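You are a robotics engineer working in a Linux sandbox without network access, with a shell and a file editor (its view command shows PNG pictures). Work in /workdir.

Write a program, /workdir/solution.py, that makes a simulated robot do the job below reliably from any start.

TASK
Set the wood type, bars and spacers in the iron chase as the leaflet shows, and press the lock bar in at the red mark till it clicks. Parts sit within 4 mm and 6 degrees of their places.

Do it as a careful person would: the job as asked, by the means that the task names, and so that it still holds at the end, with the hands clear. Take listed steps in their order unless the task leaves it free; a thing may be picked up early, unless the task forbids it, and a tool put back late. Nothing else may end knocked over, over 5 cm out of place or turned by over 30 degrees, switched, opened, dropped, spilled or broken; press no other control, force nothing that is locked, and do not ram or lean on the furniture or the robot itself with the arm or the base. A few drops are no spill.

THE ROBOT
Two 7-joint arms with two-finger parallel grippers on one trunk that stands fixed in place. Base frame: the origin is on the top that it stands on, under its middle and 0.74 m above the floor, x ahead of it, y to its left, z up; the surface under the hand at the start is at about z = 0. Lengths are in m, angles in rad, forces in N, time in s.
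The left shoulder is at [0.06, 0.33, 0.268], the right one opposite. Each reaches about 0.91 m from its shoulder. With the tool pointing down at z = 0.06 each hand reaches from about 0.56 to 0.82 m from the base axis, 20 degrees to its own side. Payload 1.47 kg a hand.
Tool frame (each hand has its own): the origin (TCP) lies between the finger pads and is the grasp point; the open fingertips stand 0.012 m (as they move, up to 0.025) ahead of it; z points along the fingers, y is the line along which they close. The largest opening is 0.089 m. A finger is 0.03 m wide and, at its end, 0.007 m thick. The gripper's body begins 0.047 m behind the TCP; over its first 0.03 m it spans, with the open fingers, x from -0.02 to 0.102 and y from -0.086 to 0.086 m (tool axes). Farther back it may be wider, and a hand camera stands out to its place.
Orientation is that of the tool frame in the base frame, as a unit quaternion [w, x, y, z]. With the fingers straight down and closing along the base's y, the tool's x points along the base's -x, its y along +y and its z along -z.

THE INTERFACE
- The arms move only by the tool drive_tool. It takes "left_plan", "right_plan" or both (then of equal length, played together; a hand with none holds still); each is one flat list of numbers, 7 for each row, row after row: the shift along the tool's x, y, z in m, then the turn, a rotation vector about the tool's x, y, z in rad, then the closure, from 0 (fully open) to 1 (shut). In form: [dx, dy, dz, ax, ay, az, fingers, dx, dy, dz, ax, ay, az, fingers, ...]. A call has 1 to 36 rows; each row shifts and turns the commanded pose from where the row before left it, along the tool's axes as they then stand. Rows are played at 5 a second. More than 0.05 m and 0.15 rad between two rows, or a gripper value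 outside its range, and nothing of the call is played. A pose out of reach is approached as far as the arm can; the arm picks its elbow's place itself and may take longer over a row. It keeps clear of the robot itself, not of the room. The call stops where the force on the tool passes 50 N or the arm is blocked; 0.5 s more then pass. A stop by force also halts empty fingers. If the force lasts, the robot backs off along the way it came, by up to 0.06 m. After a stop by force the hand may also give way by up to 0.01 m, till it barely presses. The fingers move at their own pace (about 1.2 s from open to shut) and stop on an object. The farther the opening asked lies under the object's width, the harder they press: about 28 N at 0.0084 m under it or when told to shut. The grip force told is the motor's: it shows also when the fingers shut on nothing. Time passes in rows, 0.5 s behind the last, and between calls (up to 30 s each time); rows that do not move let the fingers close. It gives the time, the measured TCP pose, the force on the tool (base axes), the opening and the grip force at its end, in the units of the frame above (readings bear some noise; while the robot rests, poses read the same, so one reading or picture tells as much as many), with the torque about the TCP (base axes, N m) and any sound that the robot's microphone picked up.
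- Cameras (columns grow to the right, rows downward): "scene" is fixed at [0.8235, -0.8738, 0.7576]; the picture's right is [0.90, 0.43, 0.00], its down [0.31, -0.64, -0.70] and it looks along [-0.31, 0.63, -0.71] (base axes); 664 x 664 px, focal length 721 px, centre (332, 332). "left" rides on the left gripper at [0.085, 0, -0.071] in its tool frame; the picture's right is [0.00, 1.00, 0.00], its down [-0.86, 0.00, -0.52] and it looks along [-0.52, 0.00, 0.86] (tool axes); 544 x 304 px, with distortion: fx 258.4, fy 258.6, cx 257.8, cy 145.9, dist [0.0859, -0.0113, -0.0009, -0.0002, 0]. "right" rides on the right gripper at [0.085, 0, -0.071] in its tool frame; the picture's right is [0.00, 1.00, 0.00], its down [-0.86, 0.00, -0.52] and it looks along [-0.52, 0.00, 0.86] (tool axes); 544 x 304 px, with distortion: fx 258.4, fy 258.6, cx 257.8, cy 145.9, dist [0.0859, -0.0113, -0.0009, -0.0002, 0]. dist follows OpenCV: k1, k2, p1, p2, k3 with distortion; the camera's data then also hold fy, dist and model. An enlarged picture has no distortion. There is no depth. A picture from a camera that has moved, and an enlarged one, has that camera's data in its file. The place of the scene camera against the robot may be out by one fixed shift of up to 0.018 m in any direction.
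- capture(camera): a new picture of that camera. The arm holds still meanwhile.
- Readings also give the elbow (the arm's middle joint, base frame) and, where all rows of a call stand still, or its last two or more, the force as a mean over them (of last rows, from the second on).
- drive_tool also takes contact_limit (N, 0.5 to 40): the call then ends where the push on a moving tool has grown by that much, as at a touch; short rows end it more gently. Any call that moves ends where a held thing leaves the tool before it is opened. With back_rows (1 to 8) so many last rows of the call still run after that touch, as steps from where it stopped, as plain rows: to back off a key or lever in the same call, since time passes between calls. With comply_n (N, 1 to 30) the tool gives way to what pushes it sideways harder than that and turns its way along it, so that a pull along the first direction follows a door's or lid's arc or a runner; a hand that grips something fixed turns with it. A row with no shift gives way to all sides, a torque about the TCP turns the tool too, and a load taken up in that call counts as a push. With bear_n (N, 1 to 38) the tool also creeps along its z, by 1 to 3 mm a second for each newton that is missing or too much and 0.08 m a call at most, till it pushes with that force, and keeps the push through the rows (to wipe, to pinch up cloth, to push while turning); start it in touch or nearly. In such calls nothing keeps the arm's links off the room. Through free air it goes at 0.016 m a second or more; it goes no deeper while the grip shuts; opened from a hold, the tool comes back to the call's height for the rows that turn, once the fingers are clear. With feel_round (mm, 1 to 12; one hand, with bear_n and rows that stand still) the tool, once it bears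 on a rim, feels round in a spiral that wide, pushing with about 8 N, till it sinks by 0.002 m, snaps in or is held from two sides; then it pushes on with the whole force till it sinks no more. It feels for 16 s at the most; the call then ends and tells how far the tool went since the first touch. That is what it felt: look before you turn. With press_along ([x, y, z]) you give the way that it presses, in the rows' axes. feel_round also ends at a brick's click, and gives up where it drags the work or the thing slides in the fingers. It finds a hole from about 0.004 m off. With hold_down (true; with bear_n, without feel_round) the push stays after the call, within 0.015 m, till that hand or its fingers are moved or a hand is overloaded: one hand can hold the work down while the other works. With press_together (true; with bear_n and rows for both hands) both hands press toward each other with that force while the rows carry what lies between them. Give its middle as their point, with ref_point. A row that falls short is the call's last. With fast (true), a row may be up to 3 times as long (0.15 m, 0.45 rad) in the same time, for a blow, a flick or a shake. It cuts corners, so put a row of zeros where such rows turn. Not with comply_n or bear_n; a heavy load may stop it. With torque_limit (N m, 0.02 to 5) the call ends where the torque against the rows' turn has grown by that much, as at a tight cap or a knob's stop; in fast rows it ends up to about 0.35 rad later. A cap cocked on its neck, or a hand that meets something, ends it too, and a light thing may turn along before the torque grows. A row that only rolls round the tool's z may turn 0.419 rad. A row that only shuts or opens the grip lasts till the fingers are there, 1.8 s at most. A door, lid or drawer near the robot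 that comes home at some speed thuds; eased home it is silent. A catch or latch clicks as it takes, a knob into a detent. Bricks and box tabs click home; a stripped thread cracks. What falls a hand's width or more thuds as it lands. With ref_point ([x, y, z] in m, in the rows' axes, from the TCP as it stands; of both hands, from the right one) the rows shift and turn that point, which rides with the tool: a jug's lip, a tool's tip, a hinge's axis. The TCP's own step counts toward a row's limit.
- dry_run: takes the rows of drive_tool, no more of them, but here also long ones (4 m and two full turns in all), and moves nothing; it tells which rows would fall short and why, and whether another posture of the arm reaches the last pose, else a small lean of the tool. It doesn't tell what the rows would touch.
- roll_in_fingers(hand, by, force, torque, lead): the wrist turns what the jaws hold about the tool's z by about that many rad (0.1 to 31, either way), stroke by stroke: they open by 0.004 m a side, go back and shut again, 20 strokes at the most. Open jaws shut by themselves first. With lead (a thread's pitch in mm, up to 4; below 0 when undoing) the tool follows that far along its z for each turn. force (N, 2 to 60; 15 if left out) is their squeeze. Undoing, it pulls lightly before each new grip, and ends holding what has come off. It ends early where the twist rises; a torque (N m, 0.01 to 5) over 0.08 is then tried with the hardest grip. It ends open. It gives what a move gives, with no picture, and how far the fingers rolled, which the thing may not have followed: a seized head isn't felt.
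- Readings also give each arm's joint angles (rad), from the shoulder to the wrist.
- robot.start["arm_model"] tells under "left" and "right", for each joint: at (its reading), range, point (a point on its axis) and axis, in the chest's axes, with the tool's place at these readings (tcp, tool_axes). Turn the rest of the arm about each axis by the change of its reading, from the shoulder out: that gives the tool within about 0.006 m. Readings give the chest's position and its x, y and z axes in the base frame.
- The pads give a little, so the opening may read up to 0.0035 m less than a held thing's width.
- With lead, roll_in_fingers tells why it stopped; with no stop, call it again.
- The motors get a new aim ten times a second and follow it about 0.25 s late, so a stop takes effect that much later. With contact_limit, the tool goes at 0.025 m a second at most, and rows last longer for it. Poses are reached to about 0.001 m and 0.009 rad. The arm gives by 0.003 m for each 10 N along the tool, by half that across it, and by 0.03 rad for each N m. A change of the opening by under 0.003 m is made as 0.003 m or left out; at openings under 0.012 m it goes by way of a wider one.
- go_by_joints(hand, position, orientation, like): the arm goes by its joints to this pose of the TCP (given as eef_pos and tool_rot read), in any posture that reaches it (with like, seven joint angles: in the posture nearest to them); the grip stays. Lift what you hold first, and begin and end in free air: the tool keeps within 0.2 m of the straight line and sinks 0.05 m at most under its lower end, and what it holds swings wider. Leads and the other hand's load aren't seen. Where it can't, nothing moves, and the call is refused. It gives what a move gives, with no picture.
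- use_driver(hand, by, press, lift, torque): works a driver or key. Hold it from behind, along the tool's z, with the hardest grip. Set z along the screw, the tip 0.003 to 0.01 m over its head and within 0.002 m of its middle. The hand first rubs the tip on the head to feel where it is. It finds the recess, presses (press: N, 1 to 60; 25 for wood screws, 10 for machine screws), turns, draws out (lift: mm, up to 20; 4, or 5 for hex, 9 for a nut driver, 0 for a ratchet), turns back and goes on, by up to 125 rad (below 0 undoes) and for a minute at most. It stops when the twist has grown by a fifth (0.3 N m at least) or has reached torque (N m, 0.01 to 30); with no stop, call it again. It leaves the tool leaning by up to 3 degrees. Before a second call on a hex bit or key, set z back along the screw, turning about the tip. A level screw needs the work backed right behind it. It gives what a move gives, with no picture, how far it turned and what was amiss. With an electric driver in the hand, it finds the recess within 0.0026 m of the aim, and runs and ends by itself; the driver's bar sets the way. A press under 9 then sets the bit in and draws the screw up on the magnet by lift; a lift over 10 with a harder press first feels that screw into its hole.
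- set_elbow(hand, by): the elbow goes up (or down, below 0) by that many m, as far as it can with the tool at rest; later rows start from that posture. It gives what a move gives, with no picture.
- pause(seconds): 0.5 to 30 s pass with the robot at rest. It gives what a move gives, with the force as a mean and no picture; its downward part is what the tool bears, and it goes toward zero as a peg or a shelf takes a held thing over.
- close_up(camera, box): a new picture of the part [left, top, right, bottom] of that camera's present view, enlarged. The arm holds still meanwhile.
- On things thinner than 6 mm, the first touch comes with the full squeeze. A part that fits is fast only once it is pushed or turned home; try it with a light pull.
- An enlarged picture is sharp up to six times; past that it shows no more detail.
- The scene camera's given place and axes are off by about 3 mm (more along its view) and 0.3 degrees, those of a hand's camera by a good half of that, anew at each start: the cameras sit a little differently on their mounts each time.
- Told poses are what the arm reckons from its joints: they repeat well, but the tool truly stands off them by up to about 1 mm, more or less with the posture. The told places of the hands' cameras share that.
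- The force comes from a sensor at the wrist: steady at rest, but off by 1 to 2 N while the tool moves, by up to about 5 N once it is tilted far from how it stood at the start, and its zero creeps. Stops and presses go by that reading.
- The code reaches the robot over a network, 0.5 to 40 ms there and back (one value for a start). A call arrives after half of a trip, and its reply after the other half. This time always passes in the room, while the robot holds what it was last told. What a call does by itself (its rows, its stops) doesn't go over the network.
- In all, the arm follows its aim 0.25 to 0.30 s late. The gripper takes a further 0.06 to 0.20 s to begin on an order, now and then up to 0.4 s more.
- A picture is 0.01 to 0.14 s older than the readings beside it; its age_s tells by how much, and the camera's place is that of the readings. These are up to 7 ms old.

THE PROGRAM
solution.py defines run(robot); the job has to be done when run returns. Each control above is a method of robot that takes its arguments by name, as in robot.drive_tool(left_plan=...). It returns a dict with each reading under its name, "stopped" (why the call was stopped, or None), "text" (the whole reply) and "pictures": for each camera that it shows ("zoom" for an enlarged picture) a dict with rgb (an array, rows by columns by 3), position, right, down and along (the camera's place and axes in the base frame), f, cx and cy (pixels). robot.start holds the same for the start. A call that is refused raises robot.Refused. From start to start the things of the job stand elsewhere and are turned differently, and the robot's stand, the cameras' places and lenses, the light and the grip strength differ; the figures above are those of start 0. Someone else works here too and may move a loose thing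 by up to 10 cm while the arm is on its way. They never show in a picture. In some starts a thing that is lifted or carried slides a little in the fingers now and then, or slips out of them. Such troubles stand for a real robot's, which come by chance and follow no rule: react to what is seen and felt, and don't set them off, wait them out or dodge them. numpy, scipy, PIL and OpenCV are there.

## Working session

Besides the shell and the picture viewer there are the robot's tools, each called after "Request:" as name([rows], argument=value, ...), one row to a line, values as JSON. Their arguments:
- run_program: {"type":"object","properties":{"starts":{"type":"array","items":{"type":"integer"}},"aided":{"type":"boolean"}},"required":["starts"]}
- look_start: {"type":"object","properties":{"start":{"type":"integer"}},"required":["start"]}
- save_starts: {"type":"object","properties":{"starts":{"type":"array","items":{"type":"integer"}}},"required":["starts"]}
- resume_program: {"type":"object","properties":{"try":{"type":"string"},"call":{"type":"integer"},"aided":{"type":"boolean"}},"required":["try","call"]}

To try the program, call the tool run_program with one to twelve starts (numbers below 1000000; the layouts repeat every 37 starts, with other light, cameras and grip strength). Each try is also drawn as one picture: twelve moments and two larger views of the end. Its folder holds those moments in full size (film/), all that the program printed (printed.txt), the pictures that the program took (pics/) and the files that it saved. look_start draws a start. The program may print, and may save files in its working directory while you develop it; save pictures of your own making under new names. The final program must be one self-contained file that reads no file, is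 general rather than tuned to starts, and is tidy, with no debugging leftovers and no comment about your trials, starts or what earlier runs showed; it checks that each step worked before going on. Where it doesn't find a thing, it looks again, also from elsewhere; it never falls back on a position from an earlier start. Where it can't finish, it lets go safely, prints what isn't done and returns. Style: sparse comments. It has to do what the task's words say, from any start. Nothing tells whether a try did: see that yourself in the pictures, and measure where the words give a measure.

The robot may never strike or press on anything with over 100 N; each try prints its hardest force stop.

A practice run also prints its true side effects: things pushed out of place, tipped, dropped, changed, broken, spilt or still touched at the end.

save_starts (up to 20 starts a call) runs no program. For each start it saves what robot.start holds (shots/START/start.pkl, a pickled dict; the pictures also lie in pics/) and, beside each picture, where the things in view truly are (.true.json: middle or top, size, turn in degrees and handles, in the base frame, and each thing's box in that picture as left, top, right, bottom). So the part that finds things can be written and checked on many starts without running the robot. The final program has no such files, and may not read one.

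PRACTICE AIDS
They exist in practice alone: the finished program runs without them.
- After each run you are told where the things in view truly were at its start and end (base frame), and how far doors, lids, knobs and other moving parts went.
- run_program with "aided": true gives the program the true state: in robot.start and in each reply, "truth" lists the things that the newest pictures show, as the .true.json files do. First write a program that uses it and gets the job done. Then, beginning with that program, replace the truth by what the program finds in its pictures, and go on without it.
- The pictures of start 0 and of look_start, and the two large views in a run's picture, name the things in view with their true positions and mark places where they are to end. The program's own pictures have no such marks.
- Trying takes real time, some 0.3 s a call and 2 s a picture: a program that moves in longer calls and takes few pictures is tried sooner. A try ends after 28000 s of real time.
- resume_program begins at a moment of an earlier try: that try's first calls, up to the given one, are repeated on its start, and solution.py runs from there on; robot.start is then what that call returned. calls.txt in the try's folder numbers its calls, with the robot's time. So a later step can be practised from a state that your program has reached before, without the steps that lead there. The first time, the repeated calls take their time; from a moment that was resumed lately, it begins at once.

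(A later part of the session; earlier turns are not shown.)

```bash
cd /workdir; ls; ls dev src dev/src* 2>/dev/null; wc -l dev/src/* src/* 2>/dev/null; cat dev/build.py
```

```text
__pycache__
dev
pics
runs
shots
solution.py
src
start0
stats.py
dev:
b1.py
base0.py
build.py
c1.py
c2.py
c3.py
c4.py
c5.py
cal.pkl
cal2.pkl
cal3.pkl
ch1.py
chaos.py
col.pkl
col.py
d1.py
d2.py
d3.py
d4.py
e1.py
e2.py
e3.py
e4.py
e5.py
e6.py
e7.py
ed.py
f1.py
f2.py
f3.py
f4.py
fit0.pkl
fit0.py
fits.pkl
g1.py
g2.py
g3.py
h1.py
h2.py
h3.py
h4.py
hook.py
k1.py
l1.py
l2.py
l3.py
leaf.py
lib.py
m1.py
mont.py
o.png
r1.py
rect1.py
show.py
show2.py
src_v1
src_v2
t1.py
t2.py
t3.py
t4.py
t5.py
t6.py
t7.py
t8.py
t9.py

dev/src_v1:
10_geometry.py
20_arm.py
30_picture.py
40_fit.py
45_things.py
50_find.py
60_bench.py
70_grips.py
80_job.py

dev/src_v2:
10_geometry.py
20_arm.py
30_picture.py
40_fit.py
45_things.py
50_find.py
60_bench.py
70_grips.py
80_job.py

src:
10_geometry.py
20_arm.py
30_picture.py
40_fit.py
45_things.py
50_find.py
60_bench.py
70_grips.py
80_job.py
  130 src/10_geometry.py
  173 src/20_arm.py
   88 src/30_picture.py
  128 src/40_fit.py
   92 src/45_things.py
  259 src/50_find.py
  198 src/60_bench.py
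   65 src/70_grips.py
  528 src/80_job.py
 1661 total
#!/usr/bin/env python3
"""build.py [final | chaos DROPS OUTS SEED | RUN CALL [meddle.py]]"""
import sys,glob,pickle,base64,py_compile
s=''.join(open(f).read() for f in sorted(glob.glob('/workdir/src/*.py')))
a=sys.argv[1:]
if a[:1]!=['final']:
    s+=open('/workdir/dev/hook.py').read()
    if a[:1]==['chaos']: s+='RESUME = None\nDROPS, OUTS, SEED = %s\n'%', '.join(a[1:4])+open('/workdir/dev/chaos.py').read()
    elif a:
        run=sorted(glob.glob('/workdir/runs/%s*'%a[0]))[-1]; n=int(a[1]); D=pickle.load(open(run+'/rec.pkl','rb'))
        if isinstance(D,tuple): D=dict(start=D[0],rec=D[1],first=0,states={n:pickle.load(open(run+'/state_%03d.pkl'%n,'rb'))})
        if n not in D['states']: print(list(D['states'])); sys.exit(1)
        start=dict(D['start']); start['pictures']={'right':{k:(v[...,:1]*0 if k=='rgb' else v) for k,v in start['pictures']['right'].items()}}; start.pop('truth',None)
        moves=[r for _,_,r in D['rec'][:n-D['first']] if 'right_eef_pos' in r]
        reply={k:v for k,v in (moves[-1] if moves else {}).items() if k not in ('pictures','truth','arm_model')}
        import zlib
        blob=base64.b64encode(zlib.compress(pickle.dumps(dict(start=start,reply=reply,n=n,state=D['states'][n])))).decode()
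        s+='import zlib\nRESUME = pickle.loads(zlib.decompress(base64.b64decode(%r)))\n'%blob
        if a[2:]: s+=open(a[2]).read()
    else: s+='RESUME = None\n'
open('/workdir/solution.py','w').write(s); py_compile.compile('/workdir/solution.py',doraise=True); print(s.count('\n'),'lines')
```

```bash
cd /workdir; cat src/10_geometry.py src/20_arm.py src/30_picture.py
```

```text
"""Sets the OPEN STUDIO forme in the chase and presses the lock bar in."""
import re
from collections import Counter
from contextlib import suppress
from functools import cached_property, lru_cache
from itertools import product

import cv2
import numpy as np
from scipy import ndimage
from scipy.spatial.transform import Rotation

MM = 0.001
DEG = np.pi / 180
X_AXIS, Y_AXIS, UP = np.eye(3)
CORNERS = np.array(list(product((-1, 1), repeat=3)))


class Trouble(Exception):
    """A step did not work."""


class Hopeless(Exception):
    """The job cannot be finished."""


# ---------------------------------------------------------------- geometry

def turn(vector):
    return cv2.Rodrigues(np.asarray(vector, float))[0]


def turn_of(matrix):
    return Rotation.from_matrix(matrix[:3, :3]).as_rotvec()


def pose(position=(0, 0, 0), rotation=(0, 0, 0)):
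    T = np.eye(4)
    T[:3, :3] = rotation if np.ndim(rotation) == 2 else turn(rotation)
    T[:3, 3] = position
    return T


def inverse(T):
    return pose(-T[:3, :3].T @ T[:3, 3], T[:3, :3].T)


def apply(T, points):
    return np.asarray(points, float) @ T[:3, :3].T + T[:3, 3]


def shifted(T, by):
    return pose(T[:3, 3] + by, T[:3, :3])


def unit(v):
    return v / np.maximum(np.linalg.norm(v, axis=-1, keepdims=True), 1e-12)


def wrap(angle):
    return (angle + np.pi) % (2 * np.pi) - np.pi


def heading_of(T):
    return np.arctan2(T[1, 0], T[0, 0])


def tilt_of(T):
    return np.arccos(np.clip(T[2, 2], -1, 1))


def apart(A, B):
    return np.linalg.norm(A[:3, 3] - B[:3, 3]), np.linalg.norm(turn_of(inverse(A) @ B))


def pointing_down(heading, lean=0.0):
    """Tool axes with x along the heading and the fingers leaning that way."""
    return turn([0, 0, heading]) @ np.diag([1.0, -1.0, -1.0]) @ turn([0, lean, 0])


def box(low, high):
    """A box is (pose of its middle, half sizes); the corners are given in mm."""
    low, high = np.array(low) * MM, np.array(high) * MM
    return pose((low + high) / 2), np.abs(high - low) / 2


def moved(T, boxes):
    return [(T @ B, half) for B, half in boxes]


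def clearance(first, second):
    """Least gap between two sets of boxes along their separating axes; below 0 they overlap."""
    if not first or not second:
        return np.inf
    B, b = np.array([T for T, _ in second]), np.array([h for _, h in second])
    theirs = B[:, :3, :3].transpose(0, 2, 1)
    least = np.inf
    for A, a in first:
        ours = np.broadcast_to(A[:3, :3].T, theirs.shape)
        mixed = np.cross(ours[:, :, None], theirs[:, None]).reshape(-1, 9, 3)
        mixed = np.where(np.linalg.norm(mixed, axis=2, keepdims=True) > 0.05, unit(mixed), ours[:, :1])
        axes = np.concatenate([ours, theirs, mixed], 1)
        gap = (np.abs(np.einsum("nij,nj->ni", axes, B[:, :3, 3] - A[:3, 3])) - np.abs(axes @ A[:3, :3]) @ a
               - np.einsum("nij,nj->ni", np.abs(axes @ B[:, :3, :3]), b))
        least = min(least, gap.max(1).min())
    return least


def near(point, boxes, distance):
    return [(T, half) for T, half in boxes
            if np.linalg.norm(np.maximum(np.abs((point - T[:3, 3]) @ T[:3, :3]) - half, 0)) < distance]


def ground_under(point, boxes):
    """The highest top of the level boxes over or under a point."""
    return max(T[2, 3] + half[2] for T, half in boxes
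               if T[2, 2] > 0.99 and np.all((np.abs((point - T[:3, 3]) @ T[:3, :3]) < half)[:2]))


def hidden(points, eye, boxes, grow=0.0):
    """Which of the points the boxes hide from the eye."""
    result = np.zeros(len(points), bool)
    for T, half in boxes:
        start = (points - T[:3, 3]) @ T[:3, :3]
        way = (eye - points) @ T[:3, :3] + 1e-12
        a, b = (-half - grow - start) / way, (half + grow - start) / way
        enter, leave = np.minimum(a, b).max(1), np.maximum(a, b).min(1)
        result |= (enter < leave) & (leave > 0) & (enter < 1)
    return result


# ---------------------------------------------------------------- the arm

OPEN = 0.089
FINGER_HALF_WIDTH = 15.5 * MM
FINGER_THIN, FINGER_THICK, FINGER_STEP = 7 * MM, 14 * MM, 8.4 * MM
CAMERA_MOUNT = pose([0.085, 0, -0.071], turn([0, -0.5432, 0]) @ turn(np.pi / 2 * UP))


def tip_ahead(opening):
    """How far the fingertips stand ahead of the TCP; they swing on 55 mm links."""
    return np.sqrt(0.055 ** 2 - (opening / 2 - 0.0089) ** 2) - 0.03


def finger_boxes(opening):
    y, z, x = opening / 2 / MM, tip_ahead(opening) / MM, FINGER_HALF_WIDTH / MM
    steps = ((FINGER_THIN / MM, 0, 10), (FINGER_THICK / MM, FINGER_STEP / MM, 50), (24, 42, 62), (42, 58, 100))
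    return [box([-x, side * y, z - back], [x, side * (y + thick), z - front])
            for side in (-1, 1) for thick, front, back in steps]


def hand_boxes(opening):
    return finger_boxes(opening) + [box([-40, -60, -260], [45, 60, -55]), box([0, -20, -110], [104, 20, -47])]


class Arm:
    """Moves one hand and keeps track of the pose that it was last told."""

    def __init__(self, robot, side):
        self.robot, self.side, self.reply = robot, side, robot.start
        model = robot.start["arm_model"][side]
        chest = pose(robot.start["chest position"], np.array(robot.start["chest axes"]).T)
        self.zero, self.limits = np.array(model["at"]), np.array(model["range"])
        self.points, self.axes = apply(chest, model["point"]), np.array(model["axis"]) @ chest[:3, :3].T
        self.tool = chest @ pose(model["tcp"], np.array(model["tool_axes"]).T)
        self.shoulder = self.points[0]
        self.aim, self.asked, self.clicks = self.measured, self.opening, 0

    def read(self, name):
        return np.array(self.reply[f"{self.side}_{name}"], float)

    @property
    def measured(self):
        return pose(self.read("eef_pos"), Rotation.from_quat(np.roll(self.read("tool_rot"), -1)).as_matrix())

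    @property
    def opening(self):
        return float(self.read("grip_width"))

    def azimuth(self, point):
        return np.arctan2(point[1] - self.shoulder[1], point[0] - self.shoulder[0])

    def forward(self, q):
        T, points, axes = np.eye(4), [], []
        for point, axis, angle in zip(self.points, self.axes, q - self.zero):
            points.append(apply(T, point))
            axes.append(T[:3, :3] @ axis)
            R = turn(axis * angle)
            T = T @ pose(point - R @ point, R)
        return T @ self.tool, np.array(points), np.array(axes)

    def posture(self, T):
        """Joint angles for a tool pose with the elbow up, or None if they are not comfortable."""
        back = T[:3, 3] - 0.247 * T[:3, 2] - self.shoulder
        wrist = back - 0.076 * unit(back - (back @ T[:3, 2]) * T[:3, 2])
        if not 0.12 < np.linalg.norm(wrist) < 0.655:
            return None
        azimuth = np.arctan2(back[1], back[0])
        q = np.array([azimuth, 0.4, 0, 1.7, 0, 1.0, wrap(azimuth - self.twist_and_lean(T)[0])])
        free = [0, 1, 3, 4, 5, 6]
        for _ in range(30):
            now, points, axes = self.forward(q)
            error = np.r_[T[:3, 3] - now[:3, 3], 0.3 * cv2.Rodrigues(T[:3, :3] @ now[:3, :3].T)[0].ravel()]
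            if np.linalg.norm(error) < 0.0005:
                margin = np.array([0.2, 0.2, 0.2, 0.06, 0.2, 0.2, 0.2])
                inside = np.all((q > self.limits[:, 0] + margin) & (q < self.limits[:, 1] - margin))
                return q if inside and q[3] > 0.5 and abs(q[4]) < 1.7 else None
            J = np.hstack([np.cross(axes, now[:3, 3] - points), 0.3 * axes])[free].T
            step = J.T @ np.linalg.solve(J @ J.T + 1e-5 * np.eye(6), error)
            q[free] += step * min(1, 0.5 / np.abs(step).max())
        return None

    @staticmethod
    def twist_and_lean(T):
        """Splits an orientation into a heading and the lean (a rotation vector) that follows it."""
        axis = np.cross(-UP, T[:3, 2])
        lean = unit(axis) * np.arccos(np.clip(-T[2, 2], -1, 1))
        return heading_of(turn(-lean) @ T[:3, :3]), lean

    def winding(self, T, q):
        """How far the wrist is wound at a pose, given joint angles near it."""
        near = 0.0 if q is None else q[6]
        return near + wrap(self.azimuth(T[:3, 3]) - self.twist_and_lean(T)[0] - near)

    def way(self, start, goal, step, wind=False):
        """Poses along a straight line; with wind the wrist turns the way that its range allows."""
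        (h0, lean0), (h1, lean1) = self.twist_and_lean(start), self.twist_and_lean(goal)
        spin = wrap(h1 - h0)
        if wind:
            swing = self.azimuth(goal[:3, 3]) - self.azimuth(start[:3, 3])
            spin = swing - self.winding(goal, self.posture(goal)) + self.winding(start, self.read("joint angles"))
        way = goal[:3, 3] - start[:3, 3]
        count = int(np.ceil(max(np.linalg.norm(way) / step, (abs(spin) + np.linalg.norm(lean1 - lean0)) / 0.13, 1)))
        return [pose(start[:3, 3] + t * way, turn(lean0 + t * (lean1 - lean0)) @ pointing_down(h0 + t * spin))
                for t in np.arange(1, count + 1) / count]

    def play(self, poses, **options):
        """Drives through the poses; tells whether a call was stopped."""
        closure = float(np.clip(1 - self.asked / OPEN, 0, 1))
        while poses:
            poses = self.way(self.aim, poses[0], 0.045) + poses[1:]
            chunk, poses, plan = poses[:36], poses[36:], []
            for before, after in zip([self.aim] + chunk, chunk):
                row = inverse(before) @ after
                plan += [*row[:3, 3], *turn_of(row), closure]
            self.reply = self.robot.drive_tool(**{f"{self.side}_plan": [float(x) for x in plan]}, **options)
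            stopped = bool(self.reply["stopped"])
            self.clicks += bool(re.search(r"heard:.*(snap|click)", self.reply["text"]))
            self.settle(chunk[-1], stopped)
            if stopped:
                return True
        return False

    def settle(self, told, stopped):
        # The arm scatters round its aim, so single readings correct the aim only in part.
        now = self.measured
        distance, angle = apart(told, now)
        shift = 1.0 if stopped or distance > 1.5 * MM else 0.3
        twist = 1.0 if angle > 0.011 else 0.3
        self.aim = pose(told[:3, 3] + shift * (now[:3, 3] - told[:3, 3]),
                        told[:3, :3] @ turn(twist * turn_of(inverse(told) @ now)))

    def line(self, *goals, step=0.04, **options):
        poses = [self.aim]
        for goal in goals:
            poses += self.way(poses[-1], goal, step)
        return self.play(poses[1:], **options)

    def creep(self, goal, step=3 * MM, limit=4.0):
        """A straight move that ends at a touch; tells whether there was one."""
        start = self.aim[:3, 3]
        way = unit(goal[:3, 3] - start)
        touched = self.line(goal, step=step, contact_limit=limit)
        # A touch bends the arm aside, but its aim stays on the line.
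        self.aim = pose(start + way * (way @ (self.measured[:3, 3] - start)), self.aim[:3, :3]) if touched else goal
        return touched

    def arrive(self, goal):
        """Makes up for what a move in free air fell short."""
        for _ in range(3):
            distance, angle = apart(self.measured, goal)
            if distance < 1.5 * MM and angle < 0.7 * DEG:
                return
            self.line(goal, goal, step=0.01)
        if distance > 4 * MM or angle > 2 * DEG:
            raise Trouble("the arm does not reach its aim")

    def fingers(self, opening):
        self.asked = float(np.clip(opening, 0, OPEN))
        self.play([self.aim])

    def straighten(self):
        """Brings the elbow back up when it has drifted; the hand must be well clear of everything."""
        goal, q = self.aim, self.posture(self.aim)
        if q is None or np.abs(q - self.read("joint angles")).max() < 0.8:
            return
        try:
            self.reply = self.robot.go_by_joints(
                hand=self.side, position=goal[:3, 3].tolist(), like=q.tolist(),
                orientation=np.roll(Rotation.from_matrix(goal[:3, :3]).as_quat(), 1).tolist())
        except self.robot.Refused:
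            return
        self.settle(goal, bool(self.reply["stopped"]))

# ---------------------------------------------------------------- pictures

class Eye:
    """What is learnt about the hand camera: how it sits on its mount, and how it shows the bare table."""

    def __init__(self):
        self.offset, self.white = np.eye(4), np.zeros(3, np.float32)

    def balance(self, picture):
        logs = np.log(cv2.GaussianBlur(picture.values, (0, 0), 1.5))[picture.free > 0]
        bright = logs[logs.mean(1) >= np.median(logs.mean(1))]
        warmth = bright[:, 0] - bright[:, 2]
        self.white = np.median(bright[warmth <= np.median(warmth)], 0)


def ramp(x, none, full):
    return np.clip((x - none) / (full - none), 0, 1)


def sample(layer, pixels):
    if pixels.ndim == 2:
        return sample(layer, pixels[None])[0]
    return cv2.remap(layer, pixels.astype(np.float32), None, cv2.INTER_LINEAR, borderMode=cv2.BORDER_REPLICATE)


class Picture:
    def __init__(self, shot, eye, tcp, opening, masked=True):
        axes = Rotation.from_matrix(np.column_stack([shot["right"], shot["down"], shot["along"]])).as_matrix()
        self.tool = pose(tcp, axes @ CAMERA_MOUNT[:3, :3].T)
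        self.f, self.middle = shot["f"], np.array([shot["cx"], shot["cy"]]) - 0.5
        self.rgb, self.eye, self.opening = np.asarray(shot["rgb"], np.uint8), eye, opening
        self.fingers = moved(self.tool, finger_boxes(opening)) if masked else []

    @property
    def camera(self):
        return self.tool @ CAMERA_MOUNT @ self.eye.offset

    @property
    def origin(self):
        return self.camera[:3, 3]

    def pixels(self, points):
        seen = apply(inverse(self.camera), points)
        return self.middle + self.f * seen[..., :2] / np.maximum(seen[..., 2:], 0.01)

    def lift(self, pixels, height):
        """Where the rays of the pixels meet a level plane."""
        rays = np.c_[(pixels - self.middle) / self.f, np.ones(len(pixels))] @ self.camera[:3, :3].T
        return self.origin + rays * (height - self.origin[2]) / np.minimum(rays[:, 2:], -0.05)

    def shows(self, points):
        pixels = self.pixels(points)
        inside = np.all((pixels > 1) & (pixels < np.array(self.rgb.shape[1::-1]) - 2), -1)
        return inside & (self.read(self.free, points) > 0.99)

    def read(self, layer, points):
        return sample(layer, self.pixels(points))

    @cached_property
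    def free(self):
        """1 where the fingers do not cover the picture."""
        free = np.ones(self.rgb.shape[:2], np.float32)
        for T, half in self.fingers:
            corners = self.pixels(apply(T, CORNERS * (half + 1.5 * MM)))
            cv2.fillConvexPoly(free, cv2.convexHull(np.clip(corners, -20000, 20000).astype(np.int32)), 0)
        return free

    @cached_property
    def values(self):
        return self.rgb.astype(np.float32) + 6

    @cached_property
    def layers(self):
        """How much each pixel looks like each material."""
        logs = np.log(cv2.GaussianBlur(self.values, (0, 0), 0.6)) - self.eye.white
        light, red, yellow = logs.mean(2), logs[..., 0] - logs[..., 1], logs[..., 1] - logs[..., 2]
        grey = ramp(red, 0.21, 0.13) * ramp(yellow, 0.24, 0.13)
        pale = ramp(yellow, 0.08, 0.16) * ramp(red, 0.28, 0.2) * ramp(yellow - red, 0, 0.05) * ramp(light, -1.35, -1.1)
        return {
            "ink": grey * ramp(light, -0.65, -1.0),
            "iron": grey * ramp(light, -0.5, -0.8),
            "amber": ramp(red, 0.16, 0.23) * ramp(yellow, 0.28, 0.4) * ramp(yellow - red, -0.02, 0.08),
            "brown": (ramp(light, -0.55, -0.8) * ramp(red, 0.11, 0.17) * ramp(yellow - red, 0.16, 0.07)
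                      * ramp(red - yellow, 0.35, 0.25)),
            "red": ramp(red - yellow, 0.22, 0.4),
            "pale": pale,
            "sheen": light + 0.4 * ramp(yellow, 0.05, 0.18)}
```

```bash
cd /workdir; cat src/40_fit.py src/45_things.py src/50_find.py
```

```text
# ---------------------------------------------------------------- fitting shapes to pictures

class Shape:
    """Edges of a thing, each with the change of colour that is met on crossing it inward."""

    def __init__(self, solids, *edges):
        self.solids = solids
        rows = [row for group in edges for row in group]
        self.points, self.along, self.inward, self.normals, self.change = (np.array(x, float) for x in zip(*rows))


def edge(a, b, inward, normals, change, spacing):
    length = np.linalg.norm(b - a)
    count = max(1, int(length / (spacing * MM)))
    return [(a + (b - a) * (i + 0.5) / count, (b - a) / length, inward, normals, change) for i in range(count)]


def silhouette(solid, change, spacing=3):
    (T, half), axes, rows = solid, np.eye(3), []
    for i, a, b in product(range(3), (-1, 1), (-1, 1)):
        first, second = a * axes[i - 1], b * axes[i - 2]
        middle, reach = T[:3, 3] + (first + second) * half, axes[i] * (half - MM)
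        rows += edge(middle - reach, middle + reach, -first - second, (first, second), change, spacing)
    return rows


def outline(corners, height, change, spacing=3, rim=False):
    """A level polygon (mm) with its inside on the left; a rim counts only where it hides its wall."""
    corners, rows = np.c_[corners, np.full(len(corners), height)] * MM, []
    for a, b in zip(corners, np.roll(corners, -1, 0)):
        inward = np.cross(UP, unit(b - a))
        rows += edge(a, b, inward, (UP, inward if rim else -UP), change, spacing)
    return rows


def rectangle(left, front, right, back):
    return [(left, front), (right, front), (right, back), (left, back)]


def edges_seen(picture, shape, T, reach, others=()):
    """For each edge point in view: its place, the way across it, how far off it is seen, and how clearly."""
    R, origin = T[:3, :3], picture.origin
    points = apply(T, shape.points)
    facing = np.einsum("nkj,nj->nk", shape.normals, (points - origin) @ R) < 0
    keep = (facing[:, 0] != facing[:, 1]) & picture.shows(points)
    keep[keep] = ~hidden(points[keep], origin, moved(T, shape.solids) + list(others), -0.2 * MM)
    points, along, change = points[keep], shape.along[keep] @ R.T, shape.change[keep]
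    if not len(points):
        return points, points, np.zeros(0), np.zeros(0)
    across = unit(np.cross(points - origin, along))
    across *= np.sign(np.sum(across * (shape.inward[keep] @ R.T), 1) + 1e-12)[:, None]
    pixel = np.linalg.norm(points - origin, axis=1).mean() / picture.f
    reach = max(reach, 1.5 * pixel)
    steps, step = np.linspace(-2 * reach, 2 * reach, 41, retstep=True)
    middle = picture.pixels(points)
    aside, ahead = (picture.pixels(points + MM * way) - middle for way in (across, along))
    lines = middle[:, None] + steps[:, None] / MM * aside[:, None]
    profile = sum(sample(picture.values, lines + k * ahead[:, None]) for k in (-0.7, 0, 0.7))
    blur = max(0.7 * pixel / step, 1.0)
    smooth, level = (cv2.GaussianBlur(profile, (0, 1), width, borderType=cv2.BORDER_REPLICATE) for width in (blur, 5 * blur))
    slope = np.gradient(smooth, axis=1) * 2.5 * blur / level
    strength = np.where(change.any(1)[:, None], np.einsum("nsc,nc->ns", slope, change), np.linalg.norm(slope, axis=2))
    before, here, after = strength[:, :-2], strength[:, 1:-1], strength[:, 2:]
    merit = np.where((here > before) & (here >= after), here, 0) * np.exp(-0.5 * (steps[1:-1] / reach) ** 2)
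    best = np.arange(len(points)), merit.argmax(1)
    a, b, c = before[best], here[best], after[best]
    offset = steps[1:-1][best[1]] + step * np.clip(0.5 * (a - c) / np.minimum(a - 2 * b + c, -1e-9), -1, 1)
    return points, across, offset, np.clip(merit[best] / 0.12, 0, 1)


def trust(offset, clearness, reach):
    return np.sqrt(clearness / (1 + (offset / (0.5 * reach)) ** 2))


def fingertips(opening):
    y, z, x, rows = opening / 2, tip_ahead(opening) - 2 * MM, FINGER_HALF_WIDTH + 0.2 * MM, []
    for side in (-1, 1):
        rows += edge(np.array([-11 * MM, side * y, z]), np.array([11 * MM, side * y, z]), (0, side, 0), (UP, -UP), DARKER, 0.7)
        rows += edge(np.array([x, side * (y + 3 * MM), z]), np.array([x, side * (y + 6 * MM), z]), (-1, 0, 0), (UP, -UP), DARKER, 0.15)
    return Shape([], rows)


def calibrate(eye, T, of_chase, of_fingers):
    """Fits the camera's seat on the hand together with the place of the chase."""
    def rows_of(picture, shape, at, reach, weight):
        points, across, offset, clearness = edges_seen(picture, shape, at, reach * MM)
        way, ray = across @ picture.camera[:3, :3], apply(inverse(picture.camera), points)
        own = np.c_[across, np.cross(points - T[:3, 3], across)[:, 2]] * (at is T)
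        return weight * np.c_[own, -way, np.cross(way, ray), offset] * trust(offset, clearness, reach * MM)[:, None]

    stages = [(CHASE_OUTSIDE, r) for r in (12, 9, 6, 5, 4, 3, 2, 1.5)] + [(CHASE, r) for r in (1.5, 1.5, 1, 0.8, 0.6, 0.6, 0.6)]
    for shape, reach in stages:
        firm = np.r_[0.01, 0.01, 0.01, 0.001, np.repeat([0.1, 0.3], 3) * max(reach, 1) ** 2]
        rows = [np.c_[np.diag(firm), -firm * np.r_[0, 0, 0, 0, eye.offset[:3, 3], turn_of(eye.offset)]]]
        rows += [rows_of(picture, shape, T, reach, 1) for picture in of_chase]
        rows += [rows_of(picture, fingertips(picture.opening), picture.tool, min(reach, 3), 3) for picture in of_fingers]
        rows = np.vstack(rows)
        x = np.linalg.lstsq(rows[:, :-1], rows[:, -1], rcond=None)[0]
        T = pose(T[:3, 3] + x[:3], turn(x[3] * UP) @ T[:3, :3])
        eye.offset = eye.offset @ pose(x[4:7], x[7:])
    return T


FREE, LEVEL, FLAT = np.zeros((0, 6)), np.eye(6)[3:5], np.eye(6)[2:5]


def fit(shape, T, pictures, reaches, others=(), held=FREE):
    """Moves a pose till the shape's edges lie on those in the pictures, but not along the held twists."""
    firm = np.vstack([np.diag(np.repeat([0.3, 0.01], 3)), 100 * held])
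    for reach in reaches:
        rows = [np.c_[firm, np.zeros(len(firm))]]
        for picture in pictures:
            points, across, offset, clearness = edges_seen(picture, shape, T, reach * MM, others)
            rows.append(np.c_[across, np.cross(points - T[:3, 3], across), offset]
                        * trust(offset, clearness, reach * MM)[:, None])
        rows = np.vstack(rows)
        x = np.linalg.lstsq(rows[:, :-1], rows[:, -1], rcond=None)[0]
        T = pose(T[:3, 3] + x[:3], turn(x[3:]) @ T[:3, :3])
    return T


def support(shape, T, pictures, others=(), reach=1.0):
    """The share of the edges in view that the pictures show where they should be, and their number."""
    found = [edges_seen(picture, shape, T, reach * MM, others)[2:] for picture in pictures] + [([], [])]
    offset, clearness = (np.concatenate(x) for x in zip(*found))
    hits = np.minimum(2 * clearness, 1) * np.exp(-0.5 * (offset / (0.8 * reach * MM)) ** 2)
    return hits.sum() / max(len(hits), 1), len(hits)

# ---------------------------------------------------------------- the things of the job

ANY, LIGHTER, DARKER, IRON = (0, 0, 0), (0.3, 0.6, 0.1), (-0.3, -0.6, -0.1), (-0.3, -1, 0.9)
INKED, AMBER, BROWN, RED = (-0.7, -0.3, 0), (0.7, 0, -0.7), (0.4, -0.4, -0.6), (0.5, -0.9, 0)

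# The chase's frame lies on the middle of its floor: x along the rows, y away from the red mark.
RIM, HALF_ROW, HALF_DEPTH = 13 * MM, 75 * MM, 81 * MM
CHASE_BODY = box([-89, -95, -5], [89, 95, 13])
WALLS = [box([-89, -95, -5], [-75, 95, 13]), box([75, -95, -5], [89, 95, 13]),
         box([-89, -95, -5], [89, -81, 13]), box([-89, 81, -5], [89, 95, 13])]
CHASE_OUTSIDE = Shape(WALLS, silhouette(CHASE_BODY, IRON, 4))
CHASE = Shape(WALLS, [row for row in silhouette(CHASE_BODY, DARKER, 4) if row[0][2] > 0],
              outline(rectangle(-75, -81, 75, 81), 0, LIGHTER, 4),
              outline(rectangle(-75, -81, 75, 81), 13, LIGHTER, 4, rim=True),
              outline(rectangle(-40.3, -92.3, 40.3, -83.7), 13, RED))

# Width of each block and the mirrored face of its letter as seen from above, in mm.
TYPE = {
    "O": (26.8, "0,20.7 -3.9,20.3 -7.7,18.6 -10.3,15.4 -11.5,11 -11.5,-11 -10.3,-15.4 -7.7,-18.6 -3.9,-20.3 0,-20.7 "
                "3.9,-20.3 7.7,-18.6 10.3,-15.4 11.5,-11 11.5,11 10.3,15.4 7.7,18.6 3.9,20.3 | "
                "0,13.4 1.7,12.6 2.3,10.5 2.3,-10.5 1.7,-12.6 0,-13.4 -1.7,-12.6 -2.3,-10.5 -2.3,10.5 -1.7,12.6"),
    "P": (26.8, "-1.7,20.7 -6.1,19.7 -9,17.6 -10.9,13.6 -11.4,10.4 -11.4,5.9 -10.2,0.3 -8.6,-2 -6.1,-3.5 -2,-4.2 "
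                "2.2,-4.2 2.2,-20.7 11.4,-20.7 11.4,20.7 | 2.2,13.2 2.2,3.2 -0.8,3.5 -2.1,5.5 -2.1,10.7 -0.8,12.9"),
    "E": (23.2, "9.7,20.7 -9,20.7 -9,12.9 0.2,12.9 0.2,4.5 -8.6,4.5 -8.6,-3.2 0.2,-3.2 0.2,-12.8 -9.7,-12.8 "
                "-9.7,-20.7 9.7,-20.7"),
    "N": (27.0, "-11.5,20.7 -11.5,-20.7 -2.3,-20.7 2.2,-1 2.6,-20.7 11.5,-20.7 11.5,20.7 2.3,20.7 -2.2,1 -2.6,20.7"),
    "S": (26.6, "1.7,20.7 -2.2,20.6 -7,19.1 -9.8,16 -10.9,12.4 -11,8.8 -1.8,8.8 -1.7,12.1 0.3,13.4 2.3,12 2,9.6 "
                "-6.9,1.3 -10.3,-3.2 -11.4,-6.7 -11.3,-11.1 -9.6,-16.6 -7,-19.3 -2.2,-20.7 4.3,-20.2 7.9,-18.6 "
                "10.4,-15.4 11.3,-11.2 11.3,-5.3 2.4,-5.3 2.3,-11.8 0,-13.5 -2.1,-12 -2.2,-8 1.2,-3.4 7.1,1.6 "
                "10.1,5.2 11.2,8.5 11.1,12.6 9.5,16.9 6.5,19.5"),
    "T": (24.7, "10.3,20.7 -10.3,20.7 -10.3,12.9 -4.7,12.9 -4.7,-20.7 4.7,-20.7 4.7,12.9 10.3,12.9"),
    "U": (26.7, "-11.4,20.7 -11.4,-10.8 -10.5,-14.8 -7.9,-18.5 -4.2,-20.3 0,-20.7 4.2,-20.3 7.9,-18.5 10.5,-14.8 "
                "11.4,-10.8 11.4,20.7 2.4,20.7 2.4,-10.7 1.6,-12.7 0,-13.3 -1.6,-12.7 -2.4,-10.7 -2.4,20.7"),
    "D": (27.1, "11.6,20.7 -2.6,20.7 -6.1,19.9 -9,18.2 -10.8,15.4 -11.6,11.5 -11.6,-11.5 -10.6,-15.4 -8.6,-18.4 "
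                "-6.1,-19.9 -2.6,-20.7 11.6,-20.7 | 2.3,13.5 2.3,-13.5 -0.8,-13.3 -2.3,-11.3 -2.3,11.3 -0.8,13.3"),
    "I": (14.0, "-4.5,20.7 -4.5,-20.7 4.5,-20.7 4.5,20.7"),
}


def skin(solid, spacing=4 * MM):
    """Points spread over the faces of a box, with the faces' normals."""
    (T, half), points, normals = solid, [], []
    for i, side in product(range(3), (-1, 1)):
        ticks = [np.linspace(2 * MM - h, h - 2 * MM, max(2, int(2 * h / spacing))) for h in half]
        ticks[i] = [side * half[i]]
        face = list(product(*ticks))
        points += face
        normals += [side * np.eye(3)[i]] * len(face)
    return apply(T, points), np.array(normals)


class Kind:
    """A sort of part, in a frame at its middle whose axes are those of the chase once it is set."""

    def __init__(self, name, size):
        self.name, self.size, self.half = name, np.array(size) * MM, np.array(size) * MM / 2
        self.letter, self.long, self.two_way = name in TYPE, size[0] > 100, name not in tuple("PESTUD")
        self.material = {"spacer": "pale", "bar": "brown", "lock": "red"}.get(name, "amber")
        x, y, z = np.array(size) / 2
        self.solids = [box([-x, -y, -z], [x, y, z])]
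        body = box([-x, -y, -z], [x, y, z - 3 * (self.material == "amber")])
        if self.letter:
            self.face = [np.array([xy.split(",") for xy in loop.split()], float) for loop in TYPE[name][1].split("|")]
            relief = box([*self.face[0].min(0), z - 3], [*self.face[0].max(0), z])
            edges = [outline(loop, z, INKED, 2.5) for loop in self.face]
            self.shape, self.top = Shape([body, relief], silhouette(body, AMBER), *edges), Shape([body, relief], *edges)
            self.grid = np.array(list(product(np.arange(-x + 0.3, x, 0.8), np.arange(-y + 0.3, y, 0.8), [z]))) * MM
            self.inked = self.inks(self.grid[:, 0], self.grid[:, 1])
        elif name == "block":
            self.shape = Shape([body], silhouette(body, AMBER, 2))
        elif name == "lock":
            self.solids = [box([-x, -y, -z], [x, y, 13 - z]), box([-40, -6, 13 - z], [40, 6, z])]
            body = self.solids[1]
            self.shape = self.top = Shape(self.solids, silhouette(body, RED, 2),
                                          outline(rectangle(-x, -y, x, y), 13 - z, ANY, 4))
        else:
            self.shape = self.top = Shape(self.solids, silhouette(body, BROWN if self.long else ANY),
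                                          outline(rectangle(-x, -y, x, y), z, ANY, 6 if self.long else 3))
        self.skin = skin(body)

    def inks(self, x, y):
        """How much ink the letter's face has at these places."""
        sheet = np.zeros((400, 400), np.float32)
        cv2.fillPoly(sheet, [np.round(loop * 5 + 200).astype(np.int32) for loop in self.face], 1)
        return ndimage.map_coordinates(cv2.blur(sheet, (5, 5)), [y / MM * 5 + 200, x / MM * 5 + 200], order=1)


KINDS = {name: Kind(name, (width, 45, 23)) for name, (width, _) in TYPE.items()}
KINDS.update(spacer=Kind("spacer", (21, 45, 17)), bar=Kind("bar", (148, 16, 17)), lock=Kind("lock", (148, 20, 22)))
# Type whose face is not in sight, with the letter that is as wide.
BLOCKS = {Kind("block", (TYPE[name][0], 45, 23)): KINDS[name] for name in "OEI"}

# ---------------------------------------------------------------- finding things

CELL = 2 * MM
HALF_TURN = pose(rotation=np.pi * UP)
ON_SIDE, ON_END, FACE_DOWN = (pose(rotation=np.pi / 2 * axis) for axis in (Y_AXIS, X_AXIS, 2 * Y_AXIS))


class Part:
    def __init__(self, kind, T, score=1.0):
        self.kind, self.T, self.score = kind, T, score

    @property
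    def place(self):
        return self.T[:3, 3]

    @property
    def solids(self):
        return moved(self.T, self.kind.solids)

    @property
    def toppled(self):
        return tilt_of(self.T) > 35 * DEG


def solids_of(parts):
    return [solid for part in parts for solid in part.solids]


def stencil_axes(reach, angle, cell=CELL):
    """The x and y, in mm, of a square stencil's cells in a frame turned by the angle."""
    y, x = np.mgrid[-reach:reach + 1, -reach:reach + 1] * cell / MM
    return x * np.cos(angle) + y * np.sin(angle), y * np.cos(angle) - x * np.sin(angle)


def within(x, y, half_x, half_y):
    return ramp(np.abs(x), half_x + 1, half_x - 1) * ramp(np.abs(y), half_y + 1, half_y - 1)


def contrast(plus, minus):
    return plus / plus.sum() - minus / minus.sum()


def stencil(name, angle):
    """The kernels, one a layer, that answer to a thing seen from above."""
    if name in TYPE:
        x, y = stencil_axes(16, angle)
        ink = KINDS[name].inks(x * MM, y * MM)
        return [contrast(ink, within(x, y, KINDS[name].half[0] / MM + 3, 25.5) * (1 - ink))]
    if name == "spacer":
        x, y = stencil_axes(14, angle)
        down, right = np.gradient(within(x, y, 10.5, 22.5))
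        total, inside = np.hypot(down, right).sum(), within(x, y, 6, 18)
        return [down / total, right / total, -0.7 * inside / inside.sum()]
    if name == "chase":
        x, y = stencil_axes(32, angle, 2.5 * CELL)
        body, mark = within(x, y, 89, 95), within(x, y + 88, 40, 6)
        return [contrast(body - within(x, y, 75, 81), within(x, y, 105, 111) - within(x, y, 93, 99)), 0.5 * mark / mark.sum()]
    length, width = {"bar": (74, 8), "lock": (40, 6), "block": (12, 21)}[name]
    x, y = stencil_axes(max(length, width) // 2 + 8, angle)
    ends = within(x, y, length + 9, width) - within(x, y, length + 2, width)
    flanks = within(x, y, length, width + 10) - within(x, y, length, width + 4)
    return [contrast(within(x, y, length, width), ends / ends.sum() + flanks / flanks.sum())]


@lru_cache(None)
def stencils(names, step):
    labels = [(name, angle * DEG) for name in names
              for angle in range(0, 360 if name in ("P", "E", "T", "U", "chase") else 180, step)]
    return labels, np.array([stencil(*label) for label in labels], np.float32)


class Ground:
    """A picture laid out on a level plane round a point."""

    def __init__(self, picture, middle, radius, wanted, cell=CELL):
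        ticks = np.arange(-radius, radius, cell)
        x, y = np.meshgrid(middle[0] + ticks, middle[1] + ticks)
        points = np.dstack([x, y, np.full_like(x, middle[2])])
        seen = picture.shows(points)
        crop = (ndimage.find_objects(seen.astype(np.uint8)) or [np.s_[:2, :2]])[0]
        self.picture, self.points, self.seen, self.cell = picture, points[crop], seen[crop], cell
        self.wanted = self.seen & wanted(self.points)
        self.blur = 0.4 * cell * picture.f / np.linalg.norm(middle - picture.origin)

    def layer(self, name, width=0.0):
        values = self.picture.read(cv2.GaussianBlur(self.picture.layers[name], (0, 0), self.blur), self.points)
        return ndimage.gaussian_filter(values * self.seen, width / self.cell)

    def search(self, names, step, layers, allowed, least):
        """The local best matches of the things' stencils as (score, name, pose), the best first."""
        labels, kernels = stencils(tuple(names), step)
        reach = kernels.shape[-1] // 2
        padded = np.pad(np.array(layers, np.float32), ((0, 0), (reach, reach), (reach, reach)))
        windows = np.lib.stride_tricks.sliding_window_view(padded, kernels.shape[1:])[0]
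        best, which = np.zeros(self.seen.shape), np.zeros(self.seen.shape, int)
        cells = np.argwhere(allowed & self.wanted)
        for first in range(0, len(cells), 300):
            at = tuple(cells[first:first + 300].T)
            scores = windows[at].reshape(len(at[0]), -1) @ kernels.reshape(len(labels), -1).T
            best[at], which[at] = scores.max(1), scores.argmax(1)
        tops = zip(*np.nonzero((best > least) & (best == ndimage.maximum_filter(best, 9))))
        found = [(best[at], labels[which[at]][0], pose(self.points[at], labels[which[at]][1] * UP)) for at in tops]
        return sorted(found, key=lambda seed: -seed[0])

    def seeds(self):
        layer = self.layer
        slope = np.array(np.gradient(layer("sheen"))) * ndimage.binary_erosion(self.seen)
        slope /= np.hypot(np.hypot(*slope), 0.05)
        return (self.search(TYPE, 10, [layer("ink")], (layer("amber", 12 * MM) > 0.02) & (layer("ink", 8 * MM) > 0.15), 0.4)
                + self.search(["bar"], 3, [layer("brown")], layer("brown", 3 * MM) > 0.6, 0.45)
                + self.search(["lock"], 5, [layer("red")], layer("red", 2 * MM) > 0.5, 0.45)
                + self.search(["block"], 15, [layer("amber")], layer("amber", 4 * MM) > 0.75, 0.35)
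                + self.search(["spacer"], 6, [*slope, np.hypot(*slope)], layer("pale", 6 * MM) > 0.8, 0.3)[:5])


def likeness(kind, T, pictures, others):
    """How well the pictures show this letter's face at the pose; None if the face is turned away."""
    points, scores = apply(T, kind.grid), []
    for picture in pictures:
        keep = picture.shows(points) & ~hidden(points, picture.origin, others, -0.2 * MM)
        if keep.mean() > 0.7 and unit(picture.origin - T[:3, 3]) @ T[:3, 2] > 0.35:
            red, inked = picture.read(picture.values, points[keep])[:, 0], kind.inked[keep]
            ink = ramp(red / np.percentile(red, 25), 2.3, 1.1)
            scores.append(np.mean((ink - ink.mean()) * (inked - inked.mean())) / (ink.std() * inked.std() + 0.003))
    return np.mean(scores) if scores else None


def colouring(kind, T, pictures, others):
    """The share of the part's faces in view that have its colour."""
    points, normals, values = apply(T, kind.skin[0]), kind.skin[1] @ T[:3, :3].T, [np.zeros(1)]
    for picture in pictures:
        keep = (np.sum(unit(picture.origin - points) * normals, 1) > 0.3) & picture.shows(points)
        keep[keep] = ~hidden(points[keep], picture.origin, moved(T, kind.shape.solids) + others, -0.2 * MM)
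        if keep.any():
            values.append(picture.read(picture.layers[kind.material], points[keep]))
    return np.concatenate(values).mean() if len(values) > 1 else 0.5


def judge(kind, T, pictures, others=(), shape=None):
    """A score from 0 to 1 for the claim that such a part lies at the pose."""
    others, shape = near(T[:3, 3], others, 0.11), shape or kind.shape
    share, count = support(shape, T, pictures, others)
    looks = likeness(kind, T, pictures, others) if kind.letter else None
    looks = colouring(kind, T, pictures, others) if looks is None else looks
    return min(share, looks + 0.1) * min(1.0, count / (0.3 * len(shape.points)))


def read_letter(kind, T, pictures, others):
    """Which letter the block at the pose is and which way round, judged in the picture that shows it best."""
    def sharpness(picture):
        ray = picture.origin - T[:3, 3]
        return picture.shows(apply(T, kind.grid)).mean() ** 4 * picture.f * (ray @ T[:3, 2]) / (ray @ ray)

    best = [max(pictures, key=sharpness)]
    seen = fit(kind.shape, T, best, (1.5, 1), others)
    claims = [(KINDS[name], flip) for name in TYPE for flip in (np.eye(4), HALF_TURN)[:1 if KINDS[name].two_way else 2]]
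    claims.sort(key=lambda claim: -(likeness(claim[0], seen @ claim[1], best, others) or 0))
    scores = [likeness(kind, fit(kind.shape, seen @ flip, best, (1.5, 1), others), best, others) or 0
              for kind, flip in claims[:3]]
    kind, flip = claims[np.argmax(scores)]
    return kind, T @ flip


def showing(kind, T, pictures):
    return [picture for picture in pictures if picture.shows(apply(T, kind.shape.points)).mean() > 0.3]


def settle(kind, T, pictures, others, reaches=(4, 3, 2, 1.5, 1)):
    """Refines a guess, reading a letter anew, and scores it."""
    others = near(T[:3, 3], others, 0.11)
    T = fit(kind.shape, T, pictures, reaches, others)
    if kind.letter and likeness(kind, T, pictures, others) is not None:
        kind, T = read_letter(kind, T, pictures, others)
        T = fit(kind.shape, T, pictures, (1.5, 1, 1), others)
    return Part(kind, T, judge(kind, T, pictures, others))


def grow(kind, top, picture, pictures, others):
    """Makes a part of a seed, whose height one picture leaves open."""
    T = shifted(top, -(np.abs(top[2, :3]) @ kind.half) * UP)
    heights = T[2, 3] + np.arange(-12, 13, 4) * MM
    T = fit(kind.shape, T, [picture], (5, 4, 3), near(top[:3, 3], others, 0.11), LEVEL)
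    pictures, ray = showing(kind, T, pictures), unit(T[:3, 3] - picture.origin)
    if not pictures:
        return Part(kind, T, 0.0)
    tries = [shifted(T, ray * (height - T[2, 3]) / ray[2]) for height in heights]
    T = max(tries, key=lambda T: support(kind.shape, T, pictures, reach=2.5)[0])
    return settle(kind, T, pictures, others)


def tumbled(top, picture, pictures, others):
    """Makes a part of bare wood: type with its face to the side where that is seen, else to a hidden side."""
    ray, guesses = unit(top[:3, 3] - picture.origin), []
    ground, others = ground_under(top[:3, 3], others), near(top[:3, 3], others, 0.11)
    for kind, rest, spin in product(BLOCKS, (ON_SIDE, ON_END, FACE_DOWN), (0, np.pi / 2)):
        T = top @ pose(rotation=spin * UP) @ rest
        T = shifted(T, ray * (ground + np.abs(T[2, :3]) @ kind.half - T[2, 3]) / ray[2])
        T = fit(kind.shape, T, pictures, (7, 5, 3, 2, 1.5), others, FLAT)
        guesses.append(Part(kind, T, support(kind.shape, T, pictures, others, 1.5)[0]))
    guesses.sort(key=lambda guess: -guess.score)
    block = max([guesses[0]] + [settle(guess.kind, guess.T, pictures, others) for guess in guesses[:3]],
                key=lambda guess: judge(guess.kind, guess.T, pictures, others) + 0.1 * (guess is guesses[0]))
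    ways = [block.T, block.T @ pose([0, 0, -3 * MM]) @ FACE_DOWN]
    ways.sort(key=lambda T: max(unit(picture.origin - T[:3, 3]) @ T[:3, 2] for picture in pictures))
    letter = settle(BLOCKS[block.kind], ways[1], pictures, others, (2, 1.5, 1))
    if (likeness(letter.kind, letter.T, pictures, others) or 0) > 0.55:
        return letter
    return Part(block.kind, ways[0], 0.9 * judge(block.kind, ways[0], pictures, others))


def laid_flat(part, picture, pictures, fixed):
    """The part lying flat on what is under it, or None if the pictures do not bear that out."""
    T, kind, ray = part.T, part.kind, unit(part.place - picture.origin)
    axis = np.abs(T[2, :3]).argmax()
    up, rise = T[:3, axis] * np.sign(T[2, axis]), ground_under(part.place, fixed) + kind.half[axis] - T[2, 3]
    if abs(rise) > (6 if len(pictures) > 1 else 20) * MM or up[2] < np.cos(14 * DEG):
        return None
    T = pose(part.place + ray * rise / ray[2], turn(unit(np.cross(up, UP)) * np.arccos(min(up[2], 1))) @ T[:3, :3])
    T = fit(kind.shape, T, pictures, (3, 2, 1.5, 1, 1), near(part.place, fixed, 0.11), FLAT)
    flat = Part(kind, T, judge(kind, T, pictures, fixed))
    return flat if flat.score > max(part.score - 0.18, 0.45) and clearance(flat.solids, fixed) > -2.5 * MM else None


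def part_of(name, top, picture, pictures, fixed, others):
    """The part that a seed stands for, or None."""
    if name == "block":
        part = tumbled(top, picture, pictures, fixed + others)
    else:
        part = grow(KINDS[name], top, picture, pictures, fixed + others)
    if name == "spacer" and part.score < 0.8:
        part = max(part, grow(part.kind, top @ ON_SIDE, picture, pictures, fixed + others), key=lambda x: x.score)
    if part.score < 0.45 or clearance(part.solids, fixed) < -5 * MM:
        return None
    flat = laid_flat(part, picture, showing(part.kind, part.T, pictures), fixed)
    borne = clearance(part.solids, [solid for solid in fixed if solid[0][2, 2] > 0.99] + others) < 5 * MM
    # Grain and paint on the board look much like a spacer's edges, so a spacer has to be plain to see.
    if name == "spacer":
        return flat if flat and flat.score > 0.7 else part if borne and part.score > 0.85 else None
    return flat or (part if borne else None)


def find_parts(pictures, middle, radius, fixed, wanted):
    """The parts that the pictures show round a point, apart from the fixed solids."""
    parts = []
    seeds = [(seed, picture) for picture in pictures for seed in Ground(picture, middle, radius, wanted).seeds()]
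    seeds.sort(key=lambda x: (x[0][1] == "spacer", x[0][1] == "block", -x[0][0]))
    for (_, name, top), picture in seeds:
        known = solids_of(part for part in parts if part.score > (0.5 if name == "block" else 0.68))
        behind = picture.lift(picture.pixels(top[None, :3, 3]), top[2, 3] - 12 * MM)
        if name == "block" and hidden(behind, picture.origin, known + fixed, 2 * MM)[0]:
            continue
        if near(top[:3, 3] - 5 * MM * UP, known + fixed, 3 * MM):
            continue
        part = part_of(name, top, picture, pictures, fixed, known)
        rivals = [other for other in parts if part and clearance(part.solids, other.solids) < -4 * MM]
        if part and all(part.score > other.score for other in rivals):
            parts = [other for other in parts if other not in rivals] + [part]
    return parts
```

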